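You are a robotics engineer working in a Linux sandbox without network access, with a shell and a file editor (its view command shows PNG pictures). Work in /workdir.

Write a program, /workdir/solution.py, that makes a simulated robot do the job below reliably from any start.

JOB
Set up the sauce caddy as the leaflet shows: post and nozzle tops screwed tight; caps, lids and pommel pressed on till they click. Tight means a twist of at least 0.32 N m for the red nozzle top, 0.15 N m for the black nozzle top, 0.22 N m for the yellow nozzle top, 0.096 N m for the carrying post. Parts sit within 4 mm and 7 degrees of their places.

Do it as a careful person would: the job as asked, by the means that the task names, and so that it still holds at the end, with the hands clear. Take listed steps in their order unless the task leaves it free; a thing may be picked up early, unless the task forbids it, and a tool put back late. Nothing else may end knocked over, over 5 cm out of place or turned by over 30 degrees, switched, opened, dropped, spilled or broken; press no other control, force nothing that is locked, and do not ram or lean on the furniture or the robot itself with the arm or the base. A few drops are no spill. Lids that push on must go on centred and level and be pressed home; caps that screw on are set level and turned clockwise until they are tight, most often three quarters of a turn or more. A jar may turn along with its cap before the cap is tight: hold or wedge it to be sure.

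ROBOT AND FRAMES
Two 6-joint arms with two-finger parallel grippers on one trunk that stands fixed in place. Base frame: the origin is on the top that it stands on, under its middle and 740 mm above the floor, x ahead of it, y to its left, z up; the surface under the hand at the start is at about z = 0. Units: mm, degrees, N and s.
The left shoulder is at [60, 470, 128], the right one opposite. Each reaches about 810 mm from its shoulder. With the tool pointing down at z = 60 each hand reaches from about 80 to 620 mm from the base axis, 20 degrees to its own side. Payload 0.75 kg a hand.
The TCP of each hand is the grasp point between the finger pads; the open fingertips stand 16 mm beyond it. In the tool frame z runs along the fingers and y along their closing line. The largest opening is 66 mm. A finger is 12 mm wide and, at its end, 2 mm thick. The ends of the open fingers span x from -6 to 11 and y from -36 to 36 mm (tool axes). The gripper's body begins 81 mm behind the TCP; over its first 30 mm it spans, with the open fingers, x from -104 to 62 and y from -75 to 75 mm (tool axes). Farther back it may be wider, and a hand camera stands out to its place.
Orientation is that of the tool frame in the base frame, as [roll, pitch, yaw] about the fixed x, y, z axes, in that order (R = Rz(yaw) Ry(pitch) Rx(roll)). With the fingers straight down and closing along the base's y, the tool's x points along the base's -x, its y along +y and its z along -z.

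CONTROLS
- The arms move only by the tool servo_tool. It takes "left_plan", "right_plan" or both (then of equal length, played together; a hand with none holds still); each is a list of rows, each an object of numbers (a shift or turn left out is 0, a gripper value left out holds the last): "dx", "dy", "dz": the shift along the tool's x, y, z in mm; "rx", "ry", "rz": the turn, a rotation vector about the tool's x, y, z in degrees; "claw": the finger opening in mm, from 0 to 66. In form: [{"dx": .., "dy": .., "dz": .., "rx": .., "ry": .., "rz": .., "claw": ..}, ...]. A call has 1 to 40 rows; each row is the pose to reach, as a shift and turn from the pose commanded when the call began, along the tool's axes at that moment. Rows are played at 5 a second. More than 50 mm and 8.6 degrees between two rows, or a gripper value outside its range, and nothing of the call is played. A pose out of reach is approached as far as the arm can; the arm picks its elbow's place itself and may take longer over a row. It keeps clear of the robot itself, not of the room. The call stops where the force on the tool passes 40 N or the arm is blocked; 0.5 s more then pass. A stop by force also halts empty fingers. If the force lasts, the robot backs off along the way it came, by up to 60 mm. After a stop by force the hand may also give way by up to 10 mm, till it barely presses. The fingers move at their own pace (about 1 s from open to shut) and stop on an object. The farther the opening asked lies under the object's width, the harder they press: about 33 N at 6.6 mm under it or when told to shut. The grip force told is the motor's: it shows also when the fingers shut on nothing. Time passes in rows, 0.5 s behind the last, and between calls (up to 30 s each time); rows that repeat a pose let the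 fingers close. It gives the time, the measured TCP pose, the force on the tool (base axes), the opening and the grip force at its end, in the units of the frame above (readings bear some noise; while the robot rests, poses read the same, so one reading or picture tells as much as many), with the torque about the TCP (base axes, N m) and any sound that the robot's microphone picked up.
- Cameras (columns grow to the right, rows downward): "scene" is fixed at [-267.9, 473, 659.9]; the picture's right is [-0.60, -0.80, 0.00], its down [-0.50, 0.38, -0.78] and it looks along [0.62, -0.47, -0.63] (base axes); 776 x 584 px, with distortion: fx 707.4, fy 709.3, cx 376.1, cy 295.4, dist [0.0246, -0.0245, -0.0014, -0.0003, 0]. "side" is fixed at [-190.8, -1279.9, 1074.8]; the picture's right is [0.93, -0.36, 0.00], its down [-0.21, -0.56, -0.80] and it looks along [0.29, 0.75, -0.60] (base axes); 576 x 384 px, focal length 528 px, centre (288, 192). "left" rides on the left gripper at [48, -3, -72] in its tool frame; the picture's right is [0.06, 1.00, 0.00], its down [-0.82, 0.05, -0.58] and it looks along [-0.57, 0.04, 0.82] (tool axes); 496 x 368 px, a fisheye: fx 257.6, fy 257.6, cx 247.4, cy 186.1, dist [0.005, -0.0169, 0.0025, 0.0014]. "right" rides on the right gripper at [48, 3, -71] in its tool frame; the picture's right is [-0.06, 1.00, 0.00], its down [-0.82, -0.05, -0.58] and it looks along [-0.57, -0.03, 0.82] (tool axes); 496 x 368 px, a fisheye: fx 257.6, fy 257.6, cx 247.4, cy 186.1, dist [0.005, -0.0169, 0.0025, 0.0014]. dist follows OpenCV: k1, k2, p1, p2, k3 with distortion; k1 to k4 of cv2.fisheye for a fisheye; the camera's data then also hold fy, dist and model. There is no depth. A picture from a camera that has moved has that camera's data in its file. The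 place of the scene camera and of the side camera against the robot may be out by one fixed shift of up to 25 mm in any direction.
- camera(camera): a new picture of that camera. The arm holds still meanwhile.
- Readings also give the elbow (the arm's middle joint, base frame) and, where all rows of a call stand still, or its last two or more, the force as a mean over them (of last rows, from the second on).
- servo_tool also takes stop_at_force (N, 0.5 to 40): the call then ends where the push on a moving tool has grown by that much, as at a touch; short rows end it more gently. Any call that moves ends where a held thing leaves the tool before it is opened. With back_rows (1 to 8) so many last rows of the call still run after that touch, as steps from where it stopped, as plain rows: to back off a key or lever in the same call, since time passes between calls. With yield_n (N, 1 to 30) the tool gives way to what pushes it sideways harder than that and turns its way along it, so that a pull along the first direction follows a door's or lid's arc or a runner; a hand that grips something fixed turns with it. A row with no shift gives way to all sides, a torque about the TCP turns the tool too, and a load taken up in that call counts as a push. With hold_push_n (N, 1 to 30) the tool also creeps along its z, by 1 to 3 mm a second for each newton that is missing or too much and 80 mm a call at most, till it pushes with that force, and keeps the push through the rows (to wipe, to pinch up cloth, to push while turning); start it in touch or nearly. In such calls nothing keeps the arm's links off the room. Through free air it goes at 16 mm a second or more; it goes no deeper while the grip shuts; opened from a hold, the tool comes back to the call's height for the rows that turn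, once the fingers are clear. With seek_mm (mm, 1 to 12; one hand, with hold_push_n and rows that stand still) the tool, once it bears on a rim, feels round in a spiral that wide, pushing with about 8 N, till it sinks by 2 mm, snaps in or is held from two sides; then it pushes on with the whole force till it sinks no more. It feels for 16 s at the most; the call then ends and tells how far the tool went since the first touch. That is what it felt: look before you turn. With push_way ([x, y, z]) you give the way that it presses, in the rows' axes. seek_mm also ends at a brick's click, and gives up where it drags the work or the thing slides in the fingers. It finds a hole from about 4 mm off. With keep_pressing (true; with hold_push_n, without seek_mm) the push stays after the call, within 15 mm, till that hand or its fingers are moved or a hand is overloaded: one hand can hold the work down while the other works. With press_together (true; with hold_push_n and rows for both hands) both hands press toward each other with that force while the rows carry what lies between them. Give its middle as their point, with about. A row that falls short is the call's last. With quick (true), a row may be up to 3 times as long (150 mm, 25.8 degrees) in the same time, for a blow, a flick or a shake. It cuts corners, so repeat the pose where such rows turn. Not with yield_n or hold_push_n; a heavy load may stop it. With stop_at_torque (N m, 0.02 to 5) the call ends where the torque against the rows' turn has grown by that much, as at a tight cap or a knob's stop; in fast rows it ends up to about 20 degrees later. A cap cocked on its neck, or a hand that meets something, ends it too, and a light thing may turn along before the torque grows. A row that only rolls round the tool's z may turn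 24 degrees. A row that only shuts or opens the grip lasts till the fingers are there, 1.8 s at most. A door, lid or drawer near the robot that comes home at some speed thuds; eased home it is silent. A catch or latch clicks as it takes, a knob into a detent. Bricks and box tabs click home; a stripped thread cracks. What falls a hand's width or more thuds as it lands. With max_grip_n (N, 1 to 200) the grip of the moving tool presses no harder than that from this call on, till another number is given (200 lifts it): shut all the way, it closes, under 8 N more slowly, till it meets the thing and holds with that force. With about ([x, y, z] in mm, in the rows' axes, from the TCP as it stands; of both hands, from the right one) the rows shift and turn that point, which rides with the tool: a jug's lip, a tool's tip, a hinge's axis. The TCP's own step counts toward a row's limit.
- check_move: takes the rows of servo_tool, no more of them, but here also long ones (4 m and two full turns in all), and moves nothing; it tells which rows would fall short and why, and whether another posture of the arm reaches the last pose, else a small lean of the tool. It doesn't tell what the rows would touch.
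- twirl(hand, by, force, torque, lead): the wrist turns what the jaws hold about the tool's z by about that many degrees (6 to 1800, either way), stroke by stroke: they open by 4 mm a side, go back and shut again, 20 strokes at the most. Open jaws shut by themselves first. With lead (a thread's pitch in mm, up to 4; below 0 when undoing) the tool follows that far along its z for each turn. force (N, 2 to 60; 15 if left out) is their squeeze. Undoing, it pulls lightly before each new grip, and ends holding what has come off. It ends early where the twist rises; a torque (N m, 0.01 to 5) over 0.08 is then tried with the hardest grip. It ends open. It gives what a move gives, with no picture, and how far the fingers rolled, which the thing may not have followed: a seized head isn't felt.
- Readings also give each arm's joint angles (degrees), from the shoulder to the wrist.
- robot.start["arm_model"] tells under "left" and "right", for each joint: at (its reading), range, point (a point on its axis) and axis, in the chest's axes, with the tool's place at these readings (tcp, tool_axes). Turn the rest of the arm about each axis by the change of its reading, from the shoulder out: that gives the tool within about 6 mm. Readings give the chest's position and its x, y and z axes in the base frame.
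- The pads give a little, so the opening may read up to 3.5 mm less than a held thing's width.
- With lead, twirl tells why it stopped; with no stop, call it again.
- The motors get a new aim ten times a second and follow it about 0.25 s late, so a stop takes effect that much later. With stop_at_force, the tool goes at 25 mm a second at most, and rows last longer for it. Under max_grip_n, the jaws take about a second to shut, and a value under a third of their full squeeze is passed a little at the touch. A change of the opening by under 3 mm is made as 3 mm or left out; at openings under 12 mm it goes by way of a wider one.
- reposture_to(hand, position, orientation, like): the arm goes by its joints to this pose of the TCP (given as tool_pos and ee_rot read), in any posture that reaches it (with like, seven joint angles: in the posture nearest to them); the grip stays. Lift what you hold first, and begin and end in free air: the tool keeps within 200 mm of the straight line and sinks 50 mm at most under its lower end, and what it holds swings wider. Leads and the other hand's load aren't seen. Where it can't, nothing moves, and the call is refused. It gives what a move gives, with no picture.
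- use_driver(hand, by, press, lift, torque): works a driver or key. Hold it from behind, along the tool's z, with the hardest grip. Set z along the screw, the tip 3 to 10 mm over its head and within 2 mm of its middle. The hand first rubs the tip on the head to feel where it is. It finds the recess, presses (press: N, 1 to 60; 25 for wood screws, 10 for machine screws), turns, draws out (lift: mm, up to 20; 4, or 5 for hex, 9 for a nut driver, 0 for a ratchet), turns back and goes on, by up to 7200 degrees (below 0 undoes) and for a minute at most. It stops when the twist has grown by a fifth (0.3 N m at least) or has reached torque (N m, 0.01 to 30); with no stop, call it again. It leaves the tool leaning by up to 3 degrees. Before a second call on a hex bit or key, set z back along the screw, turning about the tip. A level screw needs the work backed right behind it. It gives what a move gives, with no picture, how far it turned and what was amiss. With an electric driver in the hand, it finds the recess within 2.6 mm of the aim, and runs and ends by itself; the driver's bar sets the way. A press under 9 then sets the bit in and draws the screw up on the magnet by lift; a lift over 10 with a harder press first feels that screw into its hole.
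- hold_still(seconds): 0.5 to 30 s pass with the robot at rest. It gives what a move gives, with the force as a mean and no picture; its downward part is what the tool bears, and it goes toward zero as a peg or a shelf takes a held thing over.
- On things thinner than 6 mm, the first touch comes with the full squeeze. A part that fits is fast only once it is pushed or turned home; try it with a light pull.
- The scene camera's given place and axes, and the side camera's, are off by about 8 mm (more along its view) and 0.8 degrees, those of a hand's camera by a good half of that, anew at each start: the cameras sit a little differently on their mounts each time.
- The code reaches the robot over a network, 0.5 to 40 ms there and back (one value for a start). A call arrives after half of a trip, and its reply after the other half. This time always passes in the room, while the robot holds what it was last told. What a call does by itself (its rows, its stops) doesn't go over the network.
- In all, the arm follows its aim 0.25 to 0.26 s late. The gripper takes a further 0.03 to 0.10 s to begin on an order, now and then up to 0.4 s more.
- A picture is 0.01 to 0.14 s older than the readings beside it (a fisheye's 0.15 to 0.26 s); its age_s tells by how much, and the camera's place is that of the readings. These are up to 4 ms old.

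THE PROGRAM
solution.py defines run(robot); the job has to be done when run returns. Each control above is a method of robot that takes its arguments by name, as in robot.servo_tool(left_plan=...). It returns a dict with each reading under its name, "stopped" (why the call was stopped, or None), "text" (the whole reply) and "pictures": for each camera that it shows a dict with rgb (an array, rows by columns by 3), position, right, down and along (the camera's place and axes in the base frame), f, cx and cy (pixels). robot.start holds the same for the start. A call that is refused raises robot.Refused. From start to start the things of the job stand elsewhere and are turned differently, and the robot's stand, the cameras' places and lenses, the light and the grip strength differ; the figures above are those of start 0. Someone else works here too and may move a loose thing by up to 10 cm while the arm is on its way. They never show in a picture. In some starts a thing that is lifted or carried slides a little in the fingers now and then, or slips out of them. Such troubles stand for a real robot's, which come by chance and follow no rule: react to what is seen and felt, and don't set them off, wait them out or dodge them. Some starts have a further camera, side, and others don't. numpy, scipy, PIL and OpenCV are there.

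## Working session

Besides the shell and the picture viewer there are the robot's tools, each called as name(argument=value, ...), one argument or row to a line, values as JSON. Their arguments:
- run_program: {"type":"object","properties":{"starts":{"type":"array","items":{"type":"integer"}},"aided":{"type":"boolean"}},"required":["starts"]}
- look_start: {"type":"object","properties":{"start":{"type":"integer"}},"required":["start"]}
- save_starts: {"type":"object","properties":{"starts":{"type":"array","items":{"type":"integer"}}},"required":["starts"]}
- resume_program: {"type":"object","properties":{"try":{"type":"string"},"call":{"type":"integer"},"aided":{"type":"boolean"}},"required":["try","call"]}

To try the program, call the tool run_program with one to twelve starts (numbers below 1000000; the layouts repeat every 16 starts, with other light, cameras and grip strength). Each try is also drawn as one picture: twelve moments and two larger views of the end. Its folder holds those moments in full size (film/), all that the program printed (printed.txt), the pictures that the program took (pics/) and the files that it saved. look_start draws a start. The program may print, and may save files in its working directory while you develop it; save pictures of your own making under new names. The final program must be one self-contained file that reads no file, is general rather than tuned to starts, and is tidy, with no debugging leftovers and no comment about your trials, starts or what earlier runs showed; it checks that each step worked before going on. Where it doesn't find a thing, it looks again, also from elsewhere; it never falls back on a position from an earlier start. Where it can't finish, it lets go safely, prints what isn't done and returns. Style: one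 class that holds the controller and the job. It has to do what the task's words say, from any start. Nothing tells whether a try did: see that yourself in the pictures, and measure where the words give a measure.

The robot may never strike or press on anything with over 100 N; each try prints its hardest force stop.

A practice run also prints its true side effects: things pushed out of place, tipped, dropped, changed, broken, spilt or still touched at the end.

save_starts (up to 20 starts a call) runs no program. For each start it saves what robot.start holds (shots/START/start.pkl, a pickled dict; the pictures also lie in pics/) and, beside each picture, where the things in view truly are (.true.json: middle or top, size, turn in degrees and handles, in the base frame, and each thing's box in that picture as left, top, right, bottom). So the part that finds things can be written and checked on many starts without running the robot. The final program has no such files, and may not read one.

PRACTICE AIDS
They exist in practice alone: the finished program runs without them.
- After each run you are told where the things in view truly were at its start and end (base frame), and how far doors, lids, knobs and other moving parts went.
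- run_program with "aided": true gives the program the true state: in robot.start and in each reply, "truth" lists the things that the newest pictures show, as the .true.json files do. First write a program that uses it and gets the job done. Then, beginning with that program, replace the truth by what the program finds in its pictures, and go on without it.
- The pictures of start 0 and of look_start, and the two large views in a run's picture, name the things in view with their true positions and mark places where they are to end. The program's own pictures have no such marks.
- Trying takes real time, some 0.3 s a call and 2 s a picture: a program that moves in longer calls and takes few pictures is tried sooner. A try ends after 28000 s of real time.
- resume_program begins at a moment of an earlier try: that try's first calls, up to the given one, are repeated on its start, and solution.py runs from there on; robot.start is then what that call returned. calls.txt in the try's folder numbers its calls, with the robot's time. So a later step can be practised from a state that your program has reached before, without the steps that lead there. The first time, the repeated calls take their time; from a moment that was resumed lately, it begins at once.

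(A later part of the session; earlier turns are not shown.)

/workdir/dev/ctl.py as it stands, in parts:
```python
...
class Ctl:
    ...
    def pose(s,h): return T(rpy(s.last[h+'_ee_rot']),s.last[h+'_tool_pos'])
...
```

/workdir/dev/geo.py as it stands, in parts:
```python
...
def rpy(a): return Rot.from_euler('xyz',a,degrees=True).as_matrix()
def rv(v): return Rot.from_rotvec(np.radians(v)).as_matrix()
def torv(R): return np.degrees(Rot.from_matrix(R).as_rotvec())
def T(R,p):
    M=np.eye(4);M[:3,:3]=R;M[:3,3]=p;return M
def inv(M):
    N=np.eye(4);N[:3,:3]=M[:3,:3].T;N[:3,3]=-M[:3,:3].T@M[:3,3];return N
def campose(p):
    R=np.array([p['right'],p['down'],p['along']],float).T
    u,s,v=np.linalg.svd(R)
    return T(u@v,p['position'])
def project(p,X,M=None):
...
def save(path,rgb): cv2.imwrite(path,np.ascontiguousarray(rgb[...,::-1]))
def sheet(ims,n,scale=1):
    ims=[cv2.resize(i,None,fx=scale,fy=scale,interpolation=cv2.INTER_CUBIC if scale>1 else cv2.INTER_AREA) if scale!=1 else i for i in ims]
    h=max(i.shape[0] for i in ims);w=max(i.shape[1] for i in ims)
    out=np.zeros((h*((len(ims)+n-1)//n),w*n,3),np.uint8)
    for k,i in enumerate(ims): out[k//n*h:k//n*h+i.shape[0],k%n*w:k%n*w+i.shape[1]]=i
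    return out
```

```bash
cd /workdir; ls runs/003_start4 runs/003_start4/pics | head -60; head -c 5000 runs/003_start4/printed.txt; head -8 runs/003_start4/calls.txt
```

```text
runs/003_start4:
calls.txt
film
film.png
log.pkl
pics
printed.txt
solution.py

runs/003_start4/pics:
000_left.json
000_left.png
000_right.json
000_right.png
000_scene.json
000_scene.png
000_side.json
000_side.png
002_left.json
002_left.png
004_left.json
004_left.png
007_left.json
007_left.png
009_left.json
009_left.png
011_left.json
011_left.png
014_left.json
014_left.png
016_left.json
016_left.png
018_left.json
018_left.png
020_left.json
020_left.png
023_left.json
023_left.png
025_left.json
025_left.png
028_left.json
028_left.png
030_left.json
030_left.png
032_left.json
032_left.png
035_left.json
035_left.png
037_left.json
037_left.png
038_scene.json
038_scene.png
/workdir/runs/003_start4 ['Refused', 'start']
clock: 2.6
left_tool_pos: [371.2, 188.9, 220.3]
left_ee_rot: [179.4, -0.7, 179.8]
left_force: [1.3, -0.9, 0.8]
left_moment: [-0.14, 0.04, 0.0]
left_finger_gap: 65.9
left_grip_force: 0.1
left_joint angles: [42.1, 12.4, 0.0, 75.3, 0.0, 93.2, 41.9]
left_elbow: [151.1, 387.9, 408.1]
right_tool_pos: [300.9, -398.4, 261.1]
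right_ee_rot: [179.3, 0.0, -180.0]
right_force: [7.7, 2.7, 3.6]
right_moment: [-0.02, -0.33, -0.06]
right_finger_gap: 65.9
right_grip_force: 0.0
right_joint angles: [16.0, -20.3, 0.0, 104.4, 0.7, 95.7, 16.0]
right_elbow: [14.2, -483.0, 430.0]
right joints allow a turn about the tool's z of: [160.0, -190.0]
chest position: [-0.0, 0.0, 128.0]
chest axes: [[1.0, 0.0, 0.0], [0.0, 1.0, 0.0], [0.0, 0.0, 1.0]]
dict_keys(['stopped', 'text', 'clock', 'left_tool_pos', 'left_ee_rot', 'left_force', 'left_moment', 'left_finger_gap', 'left_grip_force', 'left_joint angles', 'left_elbow', 'right_tool_pos', 'right_ee_rot', 'right_force', 'right_moment', 'right_finger_gap', 'right_grip_force', 'right_joint angles', 'right_elbow', "right joints allow a turn about the tool's z of", 'chest position', 'chest axes', 'pictures']) []
taken
dict_keys(['stopped', 'text', 'taken', 'pictures'])
0 0 [280, 100, 260] (array([ 0.6,  1.3, -0.8]), array([-0.1, -0.1, -0.4])) [-7.9, 12.6, -8.5] [59.1, 14.8, 0.0, 64.4, 0.0, 100.6, 58.7] 4.1 1.41
  pic 1.25 4.1
0 0 [280, 0, 200] (array([-3.1,  0.3, -1.1]), array([ 0.2, -0.3, -0.3])) [-9.4, 18.6, -9.1] [65.3, 36.0, 0.0, 42.0, -0.3, 102.2, 65.0] 5.5 1.61
  pic 1.93 5.5
0 20 [280, 0, 200] (array([-1.3, -0.1,  0.5]), array([ 0.3, -4. , -0.1])) [-3.9, 5.5, -0.8] [59.8, 51.7, 0.0, 13.7, 16.2, 122.1, 67.5] 6.6 1.22
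  pic 1.15 6.6
0 -20 [280, -40, 200] (array([ -2.1,  -2. , -13.8]), array([ 1.5, -2.8, -0.6])) [7.7, -26.7, 6.7] [74.8, 40.3, 0.0, 39.8, -22.3, 94.5, 71.1] 8.4 1.95
  pic 1.29 8.4
-45 0 [280, -20, 200] (array([-1.9, -0.6,  0.7]), array([ 0.2, -3.9, -0. ])) [-8.4, 19.2, -7.5] [67.4, 42.5, 0.0, 29.9, -3.8, 106.4, 21.2] 10.7 1.83
  pic 2.22 10.7
-90 0 [280, -40, 200] (array([ 0.4, 10.1, -0.1]), array([-0.5, -3.7, 19.3])) [-1.0, 3.6, 0.9] [67.5, 51.4, 0.0, 12.7, -3.8, 114.5, -4.8] 12.3 1.83
  pic 1.51 12.3
-90 20 [280, -40, 200] (array([ 0.4, 10. , -0.1]), array([-20.3,  -7. ,  18.5])) [-0.4, 3.6, 0.4] [67.5, 51.5, 0.0, 12.6, -3.8, 114.6, -4.8] 13.0 0.67
  pic 1.13 13.0
-135 0 [280, -40, 200] (array([ -0.9,   9. , -11.3]), array([-19.1,  -6.8,  18.5])) [6.4, -17.9, 4.4] [67.2, 24.5, 0.0, 65.5, -2.3, 70.0, -48.8] 15.2 1.75
  pic 1.39 15.2
-180 0 [280, -40, 200] (array([ -0.6,   9.7, -12.3]), array([-19.2,  -6.9,  18.9])) [-0.4, -0.2, -4.5] [67.1, 24.2, 0.0, 66.2, -2.4, 69.4, -93.4] 17.2 1.94
  pic 3.07 17.2
-90 0 [280, -40, 200] (array([ -1.6,   9.9, -11.6]), array([-19.2,  -6.8,  18.2])) [2.9, -8.7, -0.5] [67.1, 24.1, 0.0, 66.2, -2.1, 69.5, -4.1] 20.4 2.52
  pic 1.27 20.4
0 0 [280, -40, 200] (array([ -1.5,   9.7, -11. ]), array([-19.3,  -6.8,  18. ])) [2.4, -6.0, 0.6] [67.1, 24.1, 0.0, 66.2, -2.1, 69.4, 85.6] 23.5 2.31
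  pic 1.83 23.5
45 0 [280, -40, 200] (array([ -1.4,   9.8, -10.3]), array([-19.4,  -6.8,  18.2])) [2.8, -6.6, -1.0] [67.1, 24.0, 0.0, 66.2, -2.1, 69.5, 130.9] 25.5 1.49
  pic 1.29 25.5
0 0 [280, -40, 100] (array([ 14.8, -21.2,   6.4]), array([-20.1,  -6.9,  18.6])) [-5.2, 10.1, 0.1] [66.8, 33.1, 0.0, 67.3, -2.0, 58.5, 86.2] 27.4 1.56
  pic 1.34 27.4
0 0 [350, -100, 200] (array([12.6, 42.3, 22.6]), array([-20.3,  -6.9,  18.7])) [-7.8, 12.0, -3.3] [60.0, 47.6, 0.0, 18.4, 0.7, 92.7, 79.0] 29.0 1.68
  pic 1.91 29.0
0 -30 [420, 0, 240] (array([-25.1,  63.5, -19. ]), array([-19.7,  -6.1,  18.8])) [7.7, -14.6, 2.1] [61.0, 16.3, 0.0, 77.6, -32.2, 64.0, 94.2] 30.7 1.58
  pic 1.21 30.7
  pic 1.37
{'stopped': None, 'text': "left hand would fall short: row 1 (row 1: the arm would meet the robot's body; short by 160.0 mm and 0.0 degrees; no clear posture reaches the last pose from here; it does with the tool turned by [-22.0, -14.0, -16.0] degrees about the base axes)", 'left hand would fall short': "row 1 (row 1: the arm would meet the robot's body; short by 160.0 mm and 0.0 degrees; no clear posture reaches the last pose from here; it does with the tool turned by [-22.0, -14.0, -16.0] degrees about the base axes)", 'pictures': {}}
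1 2.6 s servo_tool
2 2.6 s camera
3 4.1 s servo_tool
4 4.1 s camera
5 5.5 s servo_tool
6 5.5 s camera
7 6.6 s servo_tool
8 6.6 s camera
```

View /workdir/runs/003_start4/film.png

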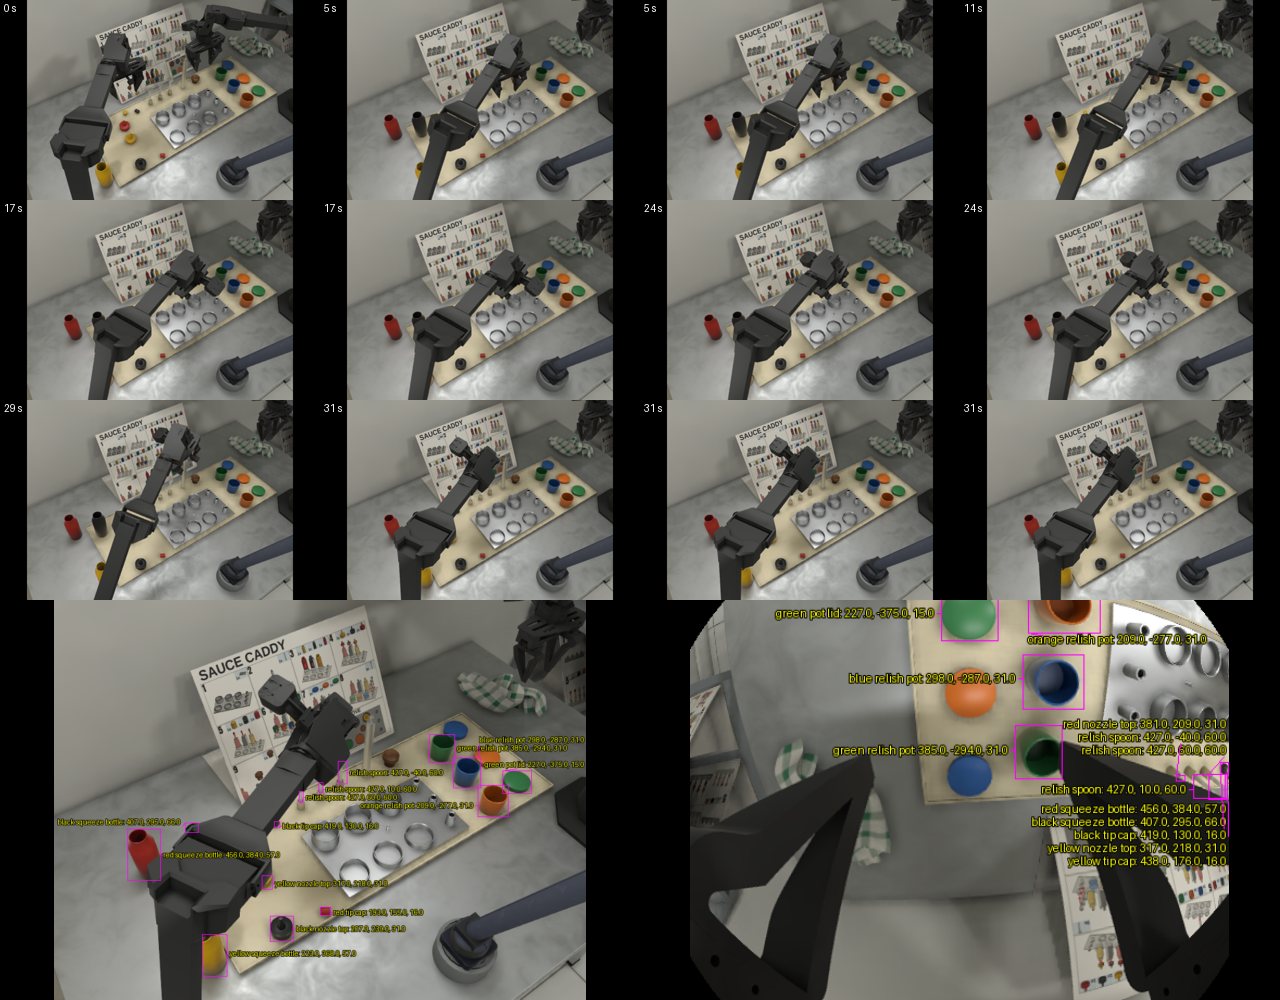

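```bash
cd /workdir/dev; python3 -c "
from geo import *
L=pickle.load(open('../runs/003_start4/log.pkl','rb'))['log']
ims=[e['r']['pictures']['left']['rgb'] for e in L if e['name']=='camera' and 'left' in e['r']['pictures']]
print(len(ims))
save('../tmp/a.png',sheet([ims[i] for i in [1,2,3,5,6,8,9,12,13]],3))
for e in L:
    if e['name']=='servo_tool':
        t=[l for l in e['r']['text'].split('\n') if not l.startswith(('left_','right_','chest','clock'))]
        print(t)
"
```

```text
16
["right joints allow a turn about the tool's z of: [160.0, -190.0]"]
["left joints allow a turn about the tool's z of: [230.0, -110.0]"]
["left joints allow a turn about the tool's z of: [240.0, -110.0]"]
['left hand out of reach, approached as far as the arm can: row 3 (row 3: joint 5 at its end (1 is at the shoulder); short by 1.0 mm and 3.0 degrees)', "left joints allow a turn about the tool's z of: [240.0, -100.0]"]
["left joints allow a turn about the tool's z of: [240.0, -100.0]"]
["left joints allow a turn about the tool's z of: [190.0, -150.0]"]
['left hand out of reach, approached as far as the arm can: row 5 (row 5: the arm is stretched; short by 5.0 mm and 6.0 degrees)', "left joints allow a turn about the tool's z of: [170.0, -180.0]"]
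['left hand out of reach, approached as far as the arm can: row 1 (row 1: the arm is stretched; short by 0.0 mm and 7.0 degrees)', "left joints allow a turn about the tool's z of: [170.0, -180.0]"]
["left joints allow a turn about the tool's z of: [120.0, -220.0]"]
["left joints allow a turn about the tool's z of: [80.0, -270.0]"]
["left joints allow a turn about the tool's z of: [170.0, -180.0]"]
["left joints allow a turn about the tool's z of: [260.0, -90.0]"]
["left joints allow a turn about the tool's z of: [300.0, -40.0]"]
["left joints allow a turn about the tool's z of: [260.0, -90.0]"]
["left joints allow a turn about the tool's z of: [250.0, -90.0]"]
["left joints allow a turn about the tool's z of: [270.0, -80.0]"]
```

View /workdir/tmp/a.png

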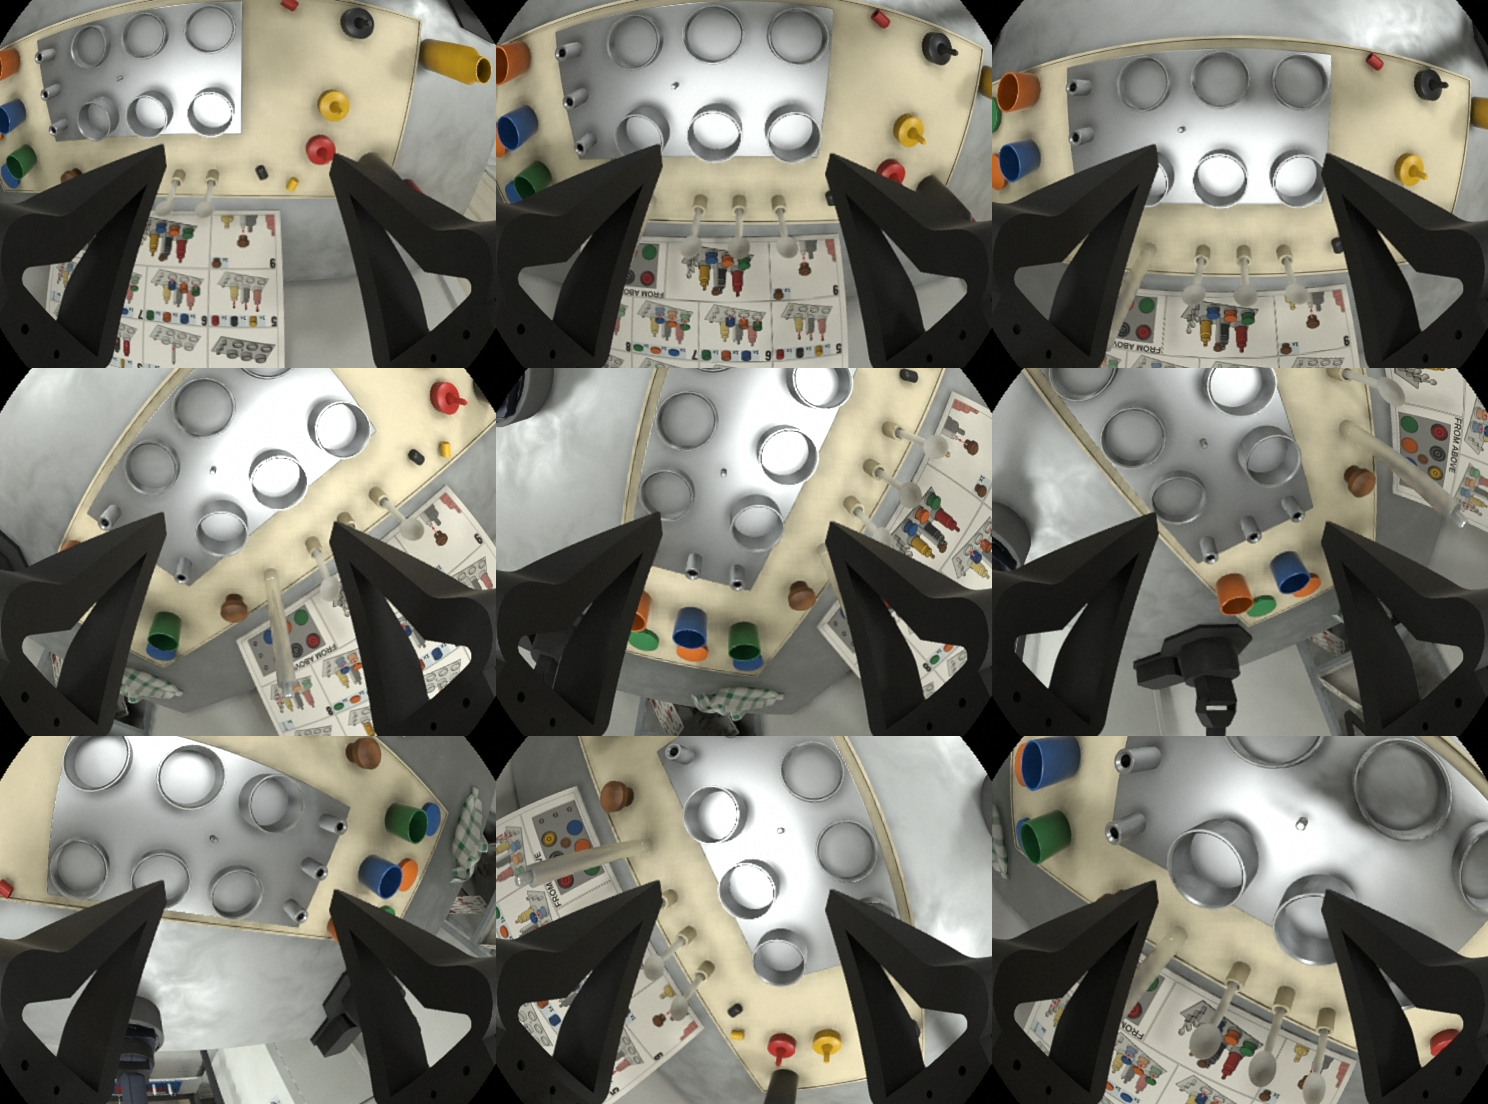

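```bash
cd /workdir/dev; cat > t1.py <<'EOF'
from geo import *
L=pickle.load(open('../runs/003_start4/log.pkl','rb'))['log']
P=[e['r']['pictures']['left'] for e in L if e['name']=='camera' and 'left' in e['r']['pictures']]
def circ(x,y,z,r,n=60):
    a=np.linspace(0,2*np.pi,n);return np.c_[x+r*np.cos(a),y+r*np.sin(a),z+0*a]
def seg(a,b,n=30): return np.linspace(a,b,n)
def rect(x0,x1,y0,y1,z): return [seg([x0,y0,z],[x1,y0,z]),seg([x1,y0,z],[x1,y1,z]),seg([x1,y1,z],[x0,y1,z]),seg([x0,y1,z],[x0,y0,z])]
sx,sy=278,-52
C=[circ(sx+50,sy+y,40,28) for y in(117,39,-39)]+[circ(sx-50,sy+y,28,28) for y in(117,39,-39)]+[circ(sx+x,sy-113,45,7) for x in(-54,0,54)]+[circ(sx,sy,13,3)]
C+=rect(sx-82,sx+82,sy-142,sy+152,13)+rect(185,459,-430,335,9)
C+=[circ(385,-294,53,25),circ(298,-287,53,25),circ(209,-277,53,25),circ(317,218,9,20),circ(381,209,9,20),circ(207,239,9,20)]+[seg([427,y,9],[427,y,110]) for y in(-40,10,60)]
ims=[]
for i in [2,5,9,13]:
    p=P[i];k=1.6;im=cv2.resize(p['rgb'],None,fx=k,fy=k,interpolation=cv2.INTER_CUBIC)
    for c in C: cv2.polylines(im,[((project(p,c)+.5)*k*16-8).astype(np.int32)],False,(255,0,255),1,cv2.LINE_AA,4)
    ims.append(im)
save('../tmp/a.png',sheet(ims,2))
EOF
python3 t1.py
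```

```text
(no output)
```

View /workdir/tmp/a.png

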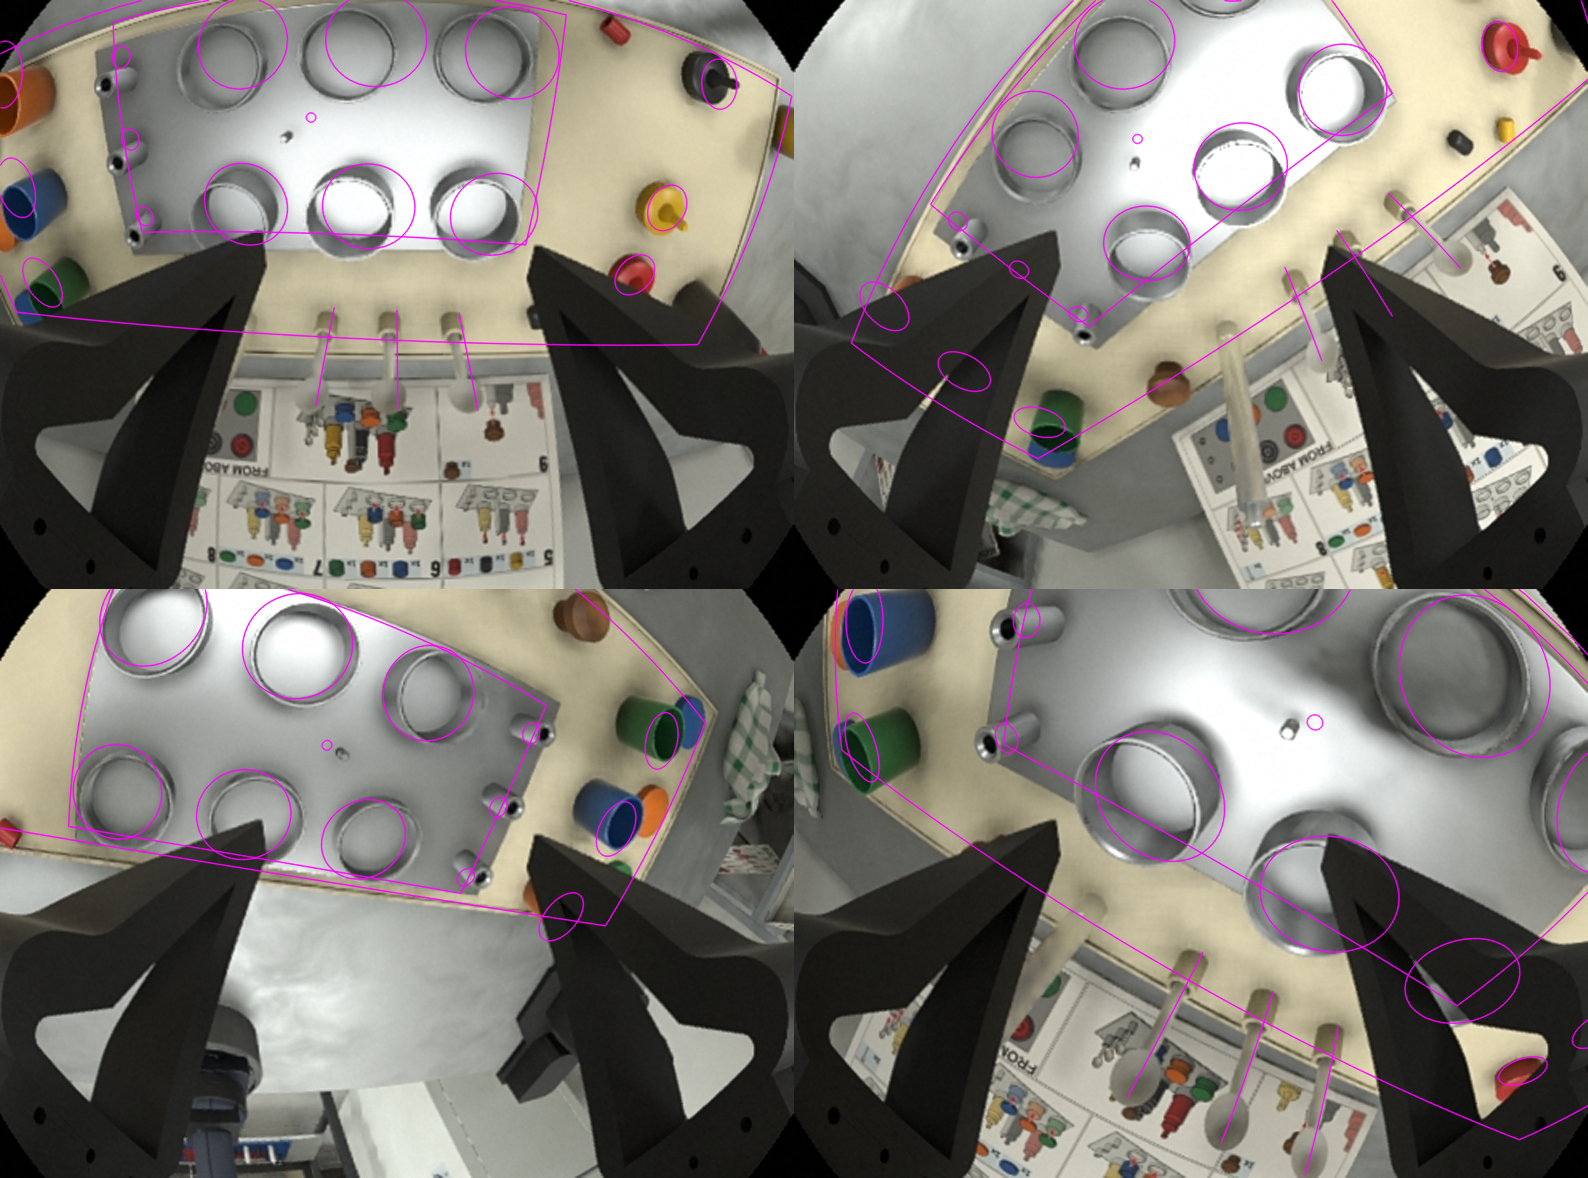

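```bash
cd /workdir/dev
cat > t2.py <<'EOF'
from geo import *
D=pickle.load(open('../runs/003_start4/log.pkl','rb'))
from scipy.optimize import least_squares
def Rx(a): return rv([a,0,0])
def Ry(a): return rv([0,a,0])
def Rz(a): return rv([0,0,a])
def fk(h,q,P,sg):
    s=1 if h=='right' else -1
    R=Rz(s*q[0]);p=np.array([60,-470*s,128.])
    R=R@Ry(q[1]);p=p+R@[P[0],0,P[1]]
    R=R@Ry(q[3]);p=p+R@[0,0,P[2]]
    R=R@Rz(sg[0]*q[4])@Ry(q[5])@Rz(sg[1]*q[6]);p=p+R@[P[4],0,P[3]]
    return T(R,p)
rs=[D['start']]+[e['r'] for e in D['log'] if 'clock' in e['r']]
for i in range(16): rs.append(pickle.load(open(f'../shots/{i}/start.pkl','rb')))
for h in('left','right'):
  for sg in[(1,1),(1,-1),(-1,1),(-1,-1)]:
    def f(P):
        o=[]
        for r in rs:
            M=fk(h,r[h+'_joint angles'],P,sg);o+=list(M[:3,3]-r[h+'_tool_pos'])+list(torv(M[:3,:3].T@rpy(r[h+'_ee_rot'])))
        return o
    x=least_squares(f,[60,300,300,200,0]);print(h,sg,x.x.round(2),np.abs(x.fun).reshape(-1,6).max(0).round(2))
for h in('left','right'):
  for i in range(0,16,3):
    r=pickle.load(open(f'../shots/{i}/start.pkl','rb'))
    M=inv(T(rpy(r[h+'_ee_rot']),r[h+'_tool_pos']))@campose(r['pictures'][h]);print(h,M[:3,3].round(1),torv(M[:3,:3]).round(2))
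EOF
python3 t2.py
```

```text
left (1, 1) [ 82.96 264.75 299.9  155.18  11.35] [142.48  73.77  10.71  78.01   0.18 171.43]
left (1, -1) [ 78.13 268.03 293.43 159.59  -5.71] [153.31  69.     7.57  14.36  57.81  28.28]
left (-1, 1) [5.9370e+01 2.9997e+02 3.0025e+02 1.9977e+02 9.0000e-02] [4.5000e-01 6.0000e-01 6.4000e-01 1.6000e-01 1.8000e-01 1.7324e+02]
left (-1, -1) [ 5.9320e+01  3.0001e+02  3.0019e+02  1.9982e+02 -8.0000e-02] [0.48 0.59 0.63 0.11 0.14 0.2 ]
right (1, 1) [ 5.9440e+01  3.0004e+02  3.0008e+02  1.9976e+02 -1.2000e-01] [0.59 0.39 0.55 0.07 0.11 0.11]
right (1, -1) [5.9460e+01 2.9994e+02 3.0022e+02 1.9969e+02 9.0000e-02] [5.8000e-01 3.9000e-01 5.6000e-01 1.1000e-01 1.0000e-01 1.2723e+02]
right (-1, 1) [ 59.74 298.78 301.49 198.74   2.04] [2.43 4.92 0.63 1.49 0.42 0.18]
right (-1, -1) [ 59.25 300.72 298.78 200.19  -1.99] [2.2200e+00 4.9500e+00 5.4000e-01 1.5700e+00 1.0000e-01 1.2716e+02]
left [ 46.4  -2.5 -72.1] [-28.14 -26.48  83.62]
left [ 48.8  -2.5 -72.1] [-28.1  -26.42  83.59]
left [ 46.5  -1.8 -72. ] [-28.07 -26.46  83.57]
left [ 46.7  -3.9 -72.3] [-27.98 -26.46  83.72]
left [ 48.4  -2.2 -72.4] [-28.06 -26.45  83.56]
left [ 46.5  -3.1 -72. ] [-28.12 -26.48  83.64]
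right [ 46.7   3.  -72. ] [-26.93 -28.62  90.25]
right [ 48.1   3.6 -72.3] [-26.87 -28.52  90.12]
right [ 46.5   3.3 -72. ] [-26.87 -28.55  90.13]
right [ 47.6   1.9 -72.1] [-26.83 -28.54  90.27]
right [ 48.    3.9 -71.8] [-26.94 -28.53  90.16]
right [ 46.9   2.3 -71.9] [-26.86 -28.54  90.27]
```

```bash
cd /workdir/dev; cat > ctl.py <<'EOF'
import sys, time, pickle
import numpy as np
from geo import *
DOWN=np.diag([-1.,1,-1])
def Rx(a): return rv([a,0,0])
def Ry(a): return rv([0,a,0])
def Rz(a): return rv([0,0,a])
SG={'left':-1,'right':1}
LO=np.array([-175,-104,2,-175,-105,-175.]);HI=np.array([175,70,178,175,126,175.])
def joints(r,h):
    q=r[h+'_joint angles'];return np.array([q[0],q[1],q[3],q[4],q[5],q[6]],float)
def fk(h,q):
    s=SG[h];R=Rz(s*q[0])@Ry(q[1]);p=np.array([60,-470*s,128.])+R@[59.55,0,300]
    R=R@Ry(q[2]);p=p+R@[0,0,300]
    R=R@Rz(s*q[3])@Ry(q[4])@Rz(s*q[5]);return T(R,p+R@[0,0,200])
def wrap(a): return (a+180)%360-180
def ik(h,M,near=None):
    s=SG[h];w=M[:3,3]-200*M[:3,2]-[60,-470*s,128];r=np.hypot(w[0],w[1]);d=np.hypot(r,w[2]);a=np.hypot(59.55,300);o=np.degrees(np.arctan2(59.55,300))
    c=(d*d-a*a-9e4)/(600*a)
    if c>1: return None
    e=np.degrees(np.arccos(c));q1=np.degrees(np.arctan2(w[1],w[0]))
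    up=np.degrees(np.arctan2(r,w[2])-np.arctan2(300*np.sin(np.radians(e)),a+300*c))
    q2=up-o;q3=e+o;W=(Rz(q1)@Ry(q2+q3)).T@M[:3,:3]
    q5=np.degrees(np.arccos(np.clip(W[2,2],-1,1)));q4=np.degrees(np.arctan2(W[1,2],W[0,2]));q6=np.degrees(np.arctan2(W[2,1],-W[2,0]))
    A=np.array([s*q1,q2,q3,s*q4,q5,s*q6]);B=np.array([s*q1,q2,q3,wrap(s*q4+180),-q5,wrap(s*q6+180)])
    ref=0 if near is None else near[3]
    return A if abs(A[3]-ref)<=abs(B[3]-ref) else B
def ok(h,M,m=3):
    q=ik(h,M);return q is not None and q[2]>22 and (q>LO+m).all() and (q<HI-m).all()
def ori(yaw,lean=0,az=0):
    "fingers lean by `lean` from straight down toward azimuth az"
    return rv(lean*np.array([np.sin(np.radians(az)),-np.cos(np.radians(az)),0]))@Rz(yaw)@DOWN
class Ctl:
    def __init__(s,robot):
        s.r=robot; s.last=robot.start; s.log=[]; s.cmd={h:s.pose(h) for h in SG}
    def pose(s,h): return T(rpy(s.last[h+'_ee_rot']),s.last[h+'_tool_pos'])
    def call(s,name,**k):
        t=time.time(); r=getattr(s.r,name)(**k)
        if 'left_tool_pos' in r: s.last=r
        s.log.append(dict(name=name,k=k,r=r,last=s.last,cmd={h:m.copy() for h,m in s.cmd.items()},dt=time.time()-t)); return r
    def rows(s,h,Ms,claw=None):
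        out=[]
        for M in Ms:
            D=inv(s.cmd[h])@M; v=torv(D[:3,:3])
            row=dict(dx=D[0,3],dy=D[1,3],dz=D[2,3],rx=v[0],ry=v[1],rz=v[2])
            if claw is not None: row['claw']=claw
            out.append({k:float(x) for k,x in row.items()})
        return out
    def line(s,h,A,B,step=45,astep=8):
        ax=np.cross(A[:3,2],B[:3,2]);n=np.linalg.norm(ax);sw=ax/max(n,1e-9)*np.degrees(np.arctan2(n,A[:3,2]@B[:3,2]))
        tw=torv((rv(sw)@A[:3,:3]).T@B[:3,:3])[2]
        qa,qb=ik(h,A),ik(h,B)
        if qa is not None and qb is not None:
            want=SG[h]*(qb[5]-qa[5])-SG[h]*(qb[0]-qa[0]);tw+=360*np.round((want-tw)/360)
        n=int(max(1,np.ceil(np.linalg.norm(B[:3,3]-A[:3,3])/step),np.ceil(np.hypot(np.linalg.norm(sw),tw)/astep)))
        return [T(rv(sw*k/n)@A[:3,:3]@Rz(tw*k/n),A[:3,3]+(B[:3,3]-A[:3,3])*k/n) for k in range(1,n+1)]
    def go2(s,tg,claw=None,step=45,astep=8,hold=0,**k):
        Ms={h:s.line(h,s.cmd[h],B,step,astep) for h,B in tg.items()};n=max(len(m) for m in Ms.values())+hold
        Ms={h:m+[m[-1]]*(n-len(m)) for h,m in Ms.items()}
        for i in range(0,n,20):
            plan={h+'_plan':s.rows(h,m[i:i+20],claw) for h,m in Ms.items()}
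            for h,m in Ms.items(): s.cmd[h]=m[i:i+20][-1]
            r=s.call('servo_tool',**plan,**k)
            if r['stopped'] or 'out of reach' in r['text']:
                print('STOP',r['stopped'],s.notes())
                for h in Ms: s.cmd[h]=s.pose(h)
                break
        return r
    def notes(s): return [l for l in s.last['text'].split('\n') if not l.startswith(('left_','right_','chest','clock','stopped')) and 'joints allow' not in l]
    def go(s,h,R,p,**k): return s.go2({h:T(R,p)},**k)
    def err(s,h):
        M=s.pose(h); return (M[:3,3]-s.cmd[h][:3,3]).round(1), torv(M[:3,:3]@s.cmd[h][:3,:3].T).round(1)
    def pic(s,c): return s.call('camera',camera=c)['pictures'][c]
    def dump(s): pickle.dump(dict(start=s.r.start,log=s.log),open('log.pkl','wb'))
EOF
python3 -c "
from ctl import *
for h in SG:
  for _ in range(200):
    q=np.random.uniform([-90,-60,20,-80,-100,-170],[90,40,110,80,120,170]);M=fk(h,q);q2=ik(h,M)
    assert np.abs(fk(h,q2)-M).max()<1e-5
print(ik('left',T(ori(0,20,-60),[300,0,100])),ori(0,20,-60)[:,2])
"
cat > ../solution.py <<'EOF'
import sys; sys.path.insert(0,'/workdir/dev')
from ctl import *
def run(robot):
    c=Ctl(robot); rng=np.random.default_rng(1); t0=time.time()
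    park={h:T(ori(0),[260,-SG[h]*400,260]) for h in SG}
    c.go2(park,hold=2); c.pic('scene'); c.pic('left'); c.pic('right')
    for h in SG:
        s=SG[h]; n=0
        while n<18:
            p=[rng.uniform(200,310),-s*rng.uniform(-60,260),rng.uniform(200,230) if n<9 else rng.uniform(150,200)]
            if n>=9: p[1]=-s*rng.uniform(-40,100); p[0]=rng.uniform(200,280)
            az=np.degrees(np.arctan2(p[1]+470*s,p[0]-60))
            M=T(ori(az+rng.uniform(-150,150),rng.choice([0,0,15,30]),az+rng.uniform(-50,50)),p)
            if not ok(h,M): continue
            n+=1; r=c.go2({h:M},hold=2); c.pic(h)
            print(h,*c.err(h),r[h+'_force'],joints(r,h)-ik(h,M).round(1))
        c.go2({h:T(c.cmd[h][:3,:3],c.cmd[h][:3,3]+[0,-s*50,40])}); c.go2({h:park[h]},hold=2)
    for g in (40,20,0):
        c.go2(park,claw=g,hold=5); c.pic('left'); c.pic('right')
    c.dump(); print('real',t0,time.time())
EOF
```

```text
[63.38834574 23.4009191  84.4043619  -1.46524353 52.23598843 64.08189046] [ 0.17101007 -0.29619813 -0.93969262]
```

run_program(
  starts=[4,10],
)

```text
start 4: the program ran to its end; ended at 171 s after 102 calls; force stops 0; side effects: none; picture: runs/004_start4/film.png
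truly, at the start (base frame, mm): red squeeze bottle middle [456.0, 384.0, 57.0], turned 64.0 degrees; black squeeze bottle middle [407.0, 295.0, 66.0], turned -90.0 degrees; yellow squeeze bottle middle [223.0, 368.0, 57.0], turned 129.0 degrees; green relish pot middle [385.0, -294.0, 31.0], turned 19.0 degrees; relish spoon middle [427.0, 60.0, 60.0], turned -90.0 degrees; orange relish pot middle [209.0, -277.0, 31.0], turned 119.0 degrees; relish spoon middle [427.0, 10.0, 60.0], turned -90.0 degrees; blue relish pot middle [298.0, -287.0, 31.0], turned 21.0 degrees; relish spoon middle [427.0, -40.0, 60.0], turned -90.0 degrees; red nozzle top middle [381.0, 209.0, 31.0], turned 64.0 degrees; red tip cap middle [193.0, 155.0, 16.0], turned 167.0 degrees; black nozzle top middle [207.0, 239.0, 31.0], turned -56.0 degrees; black tip cap middle [419.0, 130.0, 16.0], turned 92.0 degrees; yellow nozzle top middle [317.0, 218.0, 31.0], turned -90.0 degrees; yellow tip cap middle [438.0, 176.0, 16.0], turned 1.0 degrees; green pot lid middle [227.0, -375.0, 15.0], turned -90.0 degrees
truly, at the end (base frame, mm): red squeeze bottle middle [456.0, 384.0, 57.0], turned 64.0 degrees; black squeeze bottle middle [407.0, 295.0, 66.0], turned -90.0 degrees; yellow squeeze bottle middle [223.0, 368.0, 57.0], turned 129.0 degrees; green relish pot middle [385.0, -294.0, 31.0], turned 19.0 degrees; relish spoon middle [427.0, 60.0, 60.0], turned -90.0 degrees; orange relish pot middle [209.0, -277.0, 31.0], turned 119.0 degrees; relish spoon middle [427.0, 10.0, 60.0], turned -90.0 degrees; blue relish pot middle [298.0, -287.0, 31.0], turned 21.0 degrees; relish spoon middle [427.0, -40.0, 60.0], turned -90.0 degrees; red nozzle top middle [381.0, 209.0, 31.0], turned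 64.0 degrees; red tip cap middle [193.0, 155.0, 16.0], turned 167.0 degrees; black nozzle top middle [207.0, 239.0, 31.0], turned -56.0 degrees; black tip cap middle [419.0, 130.0, 16.0], turned 92.0 degrees; yellow nozzle top middle [317.0, 218.0, 31.0], turned -90.0 degrees; yellow tip cap middle [438.0, 176.0, 16.0], turned 1.0 degrees; green pot lid middle [227.0, -375.0, 15.0], turned -90.0 degrees
.2 -0.4  0.4 -0.1 -0.1 -0.3]
left [ 2.   1.2 -4.1] [ 0.8 -0.2  0.4] [-0.4, 0.7, -3.4] [-0.1  0.5  0.1 -0.5 -0.1  0.3]
left [ 1.5  2.6 -0.4] [ 0.1 -0.5 -0. ] [-3.9, 14.1, -4.6] [-0.1 -0.5  1.  -0.5 -0.5 -0.1]
left [ 0.5 -1.9 -4.6] [ 0.8 -0.1  0.1] [7.4, -13.0, 2.8] [ 0.3  0.9 -0.4 -0.7  0.2  0.5]
left [-0.3  2.3 -0.4] [ 0.3 -0.2 -0. ] [-2.5, 10.0, -3.5] [ 0.1 -0.3  0.6 -0.3 -0.1  0. ]
left [-0.4 -1.2 -7.8] [ 1.1 -0.1 -0.1] [2.8, -10.2, -0.5] [ 0.3  1.  -0.2 -0.5  0.3  0.1]
left [ 1.8 -2.8 -5.7] [ 0.8 -0.4 -0.6] [3.5, -11.2, 0.1] [ 0.2  1.2 -0.6 -0.7  0.  -0.3]
left [-0.   1.3  0.1] [-0.  -0.3 -0.6] [-7.4, 16.8, -6.4] [ 0.  -0.5  0.8 -0.3 -0.4 -0.6]
left [ 0.2 -0.3 -7.6] [ 1.1  0.  -0. ] [6.7, -14.4, 2.7] [ 0.2  0.9 -0.1 -0.8  0.1  0.4]
left [ 0.2 -1.4 -4.1] [ 0.7  0.4 -0. ] [5.9, -10.0, 1.1] [ 0.1  0.8 -0.4 -0.2  0.3  0.1]
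right [-4.4 -2.7 -0.8] [-0.1  0.1 -0.5] [-4.7, -9.4, -3.7] [ 0.3 -0.7  1.2  0.  -0.2  0.8]
right [-0.2  0.8 -1.8] [-0.5  0.1  0. ] [4.0, 12.1, 3.1] [ 0.   0.4 -0.3  0.   0.3 -0.2]
right [-0.1 -1.2  0.6] [-0.2 -0.4 -0.2] [-3.6, -10.2, -3.9] [ 0.1 -0.2  0.3 -0.5  0.   0.2]
right [ 1.2  2.2 -1.7] [-0.2  0.1 -0.1] [7.2, 7.9, 5.0] [ 0.2  0.6 -0.2 -0.2 -0.3  0.2]
right [-0.1 -1.2  1.1] [ 0.1 -0.3  0.2] [-8.1, -17.4, -8.1] [ 0.  -0.4  0.6 -0.2 -0.3 -0.2]
right [ 1.5  1.2 -5.3] [-0.5  0.1 -0.2] [8.8, 11.1, 2.5] [ 0.1  0.7  0.  -0.4 -0.3  0.3]
right [ 0.3 -1.   0.6] [ 0.2 -0.3  0.1] [-4.5, -12.9, -6.1] [ 0.  -0.5  0.6 -0.2 -0.5 -0.1]
right [-0.2  2.2 -2.8] [-0.4  0.3  0.3] [7.2, 9.1, 3.7] [ 0.2  0.7 -0.4  0.   0.2 -0.3]
right [ 2.2 -1.9 -0.9] [-0.  -0.5  0.4] [-7.0, -13.0, -7.5] [-0.1 -0.3  0.7 -0.5 -0.6 -0.7]
right [ 1.2 -0.9  1.8] [ 0.1 -0.3 -0.2] [-3.4, -8.4, -2.1] [ 0.  -0.2  0.  -0.3  0.   0.1]
right [-0.3  1.2 -5.1] [-0.6  0.1  0.5] [4.7, 10.3, 0.7] [ 0.1  0.7  0.   0.  -0.1 -0.3]
right [ 0.4 -2.5  0.5] [-0.  -0.2  0.1] [-3.6, -12.8, -4.8] [-0.1 -0.5  0.7 -0.2 -0.2 -0.1]
right [-1.  -1.2  0.8] [-0.1 -0.3 -0.3] [-3.9, -9.0, -3.7] [ 0.2 -0.3  0.5 -0.4 -0.1  0.5]
right [-0.2  1.  -2.7] [-0.6  0.1  0.1] [5.5, 11.6, 1.5] [ 0.2  0.6 -0.4 -0.3  0.2  0.1]
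right [ 0.4 -2.7  2.4] [-0.  -0.4  0.1] [-5.2, -13.7, -4.0] [ 0.  -0.6  0.6 -0.3 -0.1 -0.1]
right [ 0.6  1.4 -6.1] [-1.  -0.1  0. ] [2.8, 14.8, 3.2] [ 0.1  1.  -0.3 -0.2  0.2  0. ]
right [-0.7 -1.3  0.2] [-0.  -0.2 -0.1] [-5.8, -9.3, -3.6] [ 0.1 -0.4  0.6 -0.2 -0.3  0.3]
right [0.9 0.  6.4] [ 0.2 -0.3  0.1] [-0.5, -1.3, 3.7] [-0.1 -0.3 -0.8 -0.1  0.8 -0.3]
real 1798394315.087868 1798394545.8314693

start 10: the program ran to its end; ended at 170 s after 102 calls; force stops 0; side effects: none; picture: runs/004_start10/film.png
truly, at the start (base frame, mm): red squeeze bottle middle [476.0, 393.0, 57.0], turned -156.0 degrees; black squeeze bottle middle [431.0, 245.0, 66.0], turned -123.0 degrees; yellow squeeze bottle middle [141.0, 250.0, 57.0], turned 120.0 degrees; green relish pot middle [393.0, -280.0, 31.0], turned -7.0 degrees; relish spoon middle [427.0, 60.0, 60.0], turned -90.0 degrees; orange relish pot middle [227.0, -275.0, 31.0], turned -90.0 degrees; relish spoon middle [427.0, 10.0, 60.0], turned -90.0 degrees; blue relish pot middle [317.0, -275.0, 31.0], turned -90.0 degrees; relish spoon middle [427.0, -40.0, 60.0], turned -90.0 degrees; red nozzle top middle [345.0, 288.0, 31.0], turned -80.0 degrees; red tip cap middle [143.0, 49.0, 7.0], turned 19.0 degrees; black nozzle top middle [227.0, 218.0, 31.0], turned -90.0 degrees; black tip cap middle [315.0, 373.0, 7.0], turned 158.0 degrees; yellow nozzle top middle [317.0, 218.0, 31.0], turned -90.0 degrees; yellow tip cap middle [391.0, 172.0, 16.0], turned -68.0 degrees; green pot lid middle [227.0, -392.0, 15.0], turned -22.0 degrees
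truly, at the end (base frame, mm): red squeeze bottle middle [476.0, 393.0, 57.0], turned -156.0 degrees; black squeeze bottle middle [431.0, 245.0, 66.0], turned -123.0 degrees; yellow squeeze bottle middle [141.0, 250.0, 57.0], turned 120.0 degrees; green relish pot middle [393.0, -280.0, 31.0], turned -7.0 degrees; relish spoon middle [427.0, 60.0, 60.0], turned -90.0 degrees; orange relish pot middle [227.0, -275.0, 31.0], turned -90.0 degrees; relish spoon middle [427.0, 10.0, 60.0], turned -90.0 degrees; blue relish pot middle [317.0, -275.0, 31.0], turned -90.0 degrees; relish spoon middle [427.0, -40.0, 60.0], turned -90.0 degrees; red nozzle top middle [345.0, 288.0, 31.0], turned -80.0 degrees; red tip cap middle [143.0, 49.0, 7.0], turned 19.0 degrees; black nozzle top middle [227.0, 218.0, 31.0], turned -90.0 degrees; black tip cap middle [315.0, 373.0, 7.0], turned 158.0 degrees; yellow nozzle top middle [317.0, 218.0, 31.0], turned -90.0 degrees; yellow tip cap middle [391.0, 172.0, 16.0], turned -68.0 degrees; green pot lid middle [227.0, -392.0, 15.0], turned -22.0 degrees
0.2 -0.3  0.3 -0.1  0.1 -0.3]
left [ 1.6 -0.5 -0.2] [ 0.3 -0.3  0.3] [-0.2, 1.1, 0.3] [ 0.   0.3 -0.5 -0.4  0.2  0.3]
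left [ 1.8  1.5 -1.5] [ 0.3 -0.3 -0.1] [-3.0, 13.8, -4.5] [-0.1  0.   0.4 -0.3 -0.2 -0.3]
left [ 0.8 -2.8 -6.9] [1.2 0.2 0.1] [6.1, -11.6, 2.2] [ 0.4  1.4 -0.8 -0.7  0.5  0.5]
left [ 1.6  1.8 -1.4] [ 0.3 -0.   0.1] [-2.0, 12.3, -3.4] [-0.2  0.   0.2  0.1  0.  -0.3]
left [ -1.1  -1.8 -10.8] [ 1.   0.1 -0.1] [3.7, -16.0, 1.8] [ 0.3  1.2  0.1 -0.4 -0.2  0.4]
left [ 0.5 -2.7 -6.9] [ 0.7 -0.4 -0.6] [4.5, -10.6, -0.2] [ 0.3  1.1 -0.2 -0.7 -0.3 -0.3]
left [-0.4 -0.5 -0.8] [ 0.4 -0.  -0.4] [-6.7, 14.6, -5.7] [ 0.1  0.4 -0.4 -0.1  0.5 -0.4]
left [ 1.1 -0.9 -8.7] [ 1.3  0.4 -0.3] [6.5, -13.0, 1.1] [ 0.   1.3 -0.5 -0.4  0.5  0. ]
left [ 0.1  1.4 -6.6] [ 0.8  0.3 -0.3] [5.8, -9.9, 1.1] [-0.1  0.6  0.4  0.   0.  -0.5]
right [-0.3 -2.9  0.7] [ 0.2 -0.1 -0.4] [-4.8, -8.6, -2.9] [-0.2 -0.7  0.8  0.  -0.3  0.3]
right [ 0.6 -0.1 -0.3] [-0.2 -0.1 -0.4] [1.6, 7.3, 3.0] [ 0.   0.1 -0.2 -0.3  0.3  0.3]
right [-1.5 -0.5  1.7] [ 0.  -0.6 -0.3] [-5.3, -11.7, -5.5] [ 0.4 -0.4  0.4 -0.6 -0.1  0.5]
right [ 1.4 -1.3 -1.3] [-0.1 -0.1 -0.2] [6.2, 6.4, 3.3] [-0.3  0.1  0.2  0.  -0.3 -0.2]
right [-0.1 -3.3  0.4] [ 0.2 -0.3 -0. ] [-7.3, -15.2, -7.4] [-0.1 -1.1  2.  -0.1 -1.1 -0.2]
right [-0.1  1.2 -3.6] [-0.7  0.3  0.1] [8.0, 9.9, 1.7] [ 0.3  0.7 -0.4 -0.5  0.4  0.4]
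right [ 0.3 -4.6  3.6] [ 0.1 -0.4 -0. ] [-4.1, -11.6, -4.7] [ 0.  -1.1  1.  -0.4 -0.2 -0.1]
right [-0.5 -0.  -2.6] [-0.4  0.3  0.2] [6.8, 10.4, 3.7] [ 0.1  0.3  0.1  0.   0.1 -0.2]
right [-0.6 -1.4  1.1] [ 0.1 -0.4 -0. ] [-6.0, -12.3, -6.5] [ 0.1 -0.5  0.7 -0.3 -0.4  0. ]
right [ 0.8 -1.9  1.3] [ 0.2 -0.4 -0.2] [-1.9, -3.9, -0.2] [ 0.  -0.6  0.7 -0.4 -0.4  0.2]
right [ 0.   1.8 -3.8] [-0.6  0.3  0.3] [4.7, 11.8, 1.7] [ 0.1  0.8 -0.4  0.   0.2 -0.2]
right [ 0.4 -2.4  1.2] [-0.  -0.4 -0.1] [-2.3, -9.3, -2.6] [ 0.  -0.5  0.7 -0.4 -0.2  0.1]
right [-0.8 -0.9  2.3] [ 0.1 -0.3 -0.1] [-4.0, -6.1, -1.1] [ 0.2 -0.3  0.2 -0.3  0.   0.2]
right [ 0.7  1.9 -0.8] [-0.5  0.   0.1] [5.5, 11.2, 0.5] [ 0.1  0.7 -0.8 -0.3  0.5  0. ]
right [-0.4 -1.7  1.9] [ 0.2 -0.4  0.1] [-5.6, -11.9, -4.3] [ 0.1 -0.7  0.7 -0.3 -0.4  0. ]
right [-1.1  0.9 -7.5] [-0.8 -0.3  0.2] [1.9, 13.3, 1.1] [ 0.3  0.8  0.3 -0.6 -0.3  0.4]
right [-0.6 -1.4  2.3] [ 0.2 -0.4 -0.1] [-4.7, -8.4, -3.8] [ 0.  -0.6  0.4 -0.3 -0.3  0.2]
right [-1.2 -0.8  5. ] [ 0.5 -0.6 -0. ] [-1.1, -2.8, 3.3] [ 0.3 -0.7  0.3 -0.6 -0.1  0.4]
real 1798394317.509075 1798394542.9415777
```

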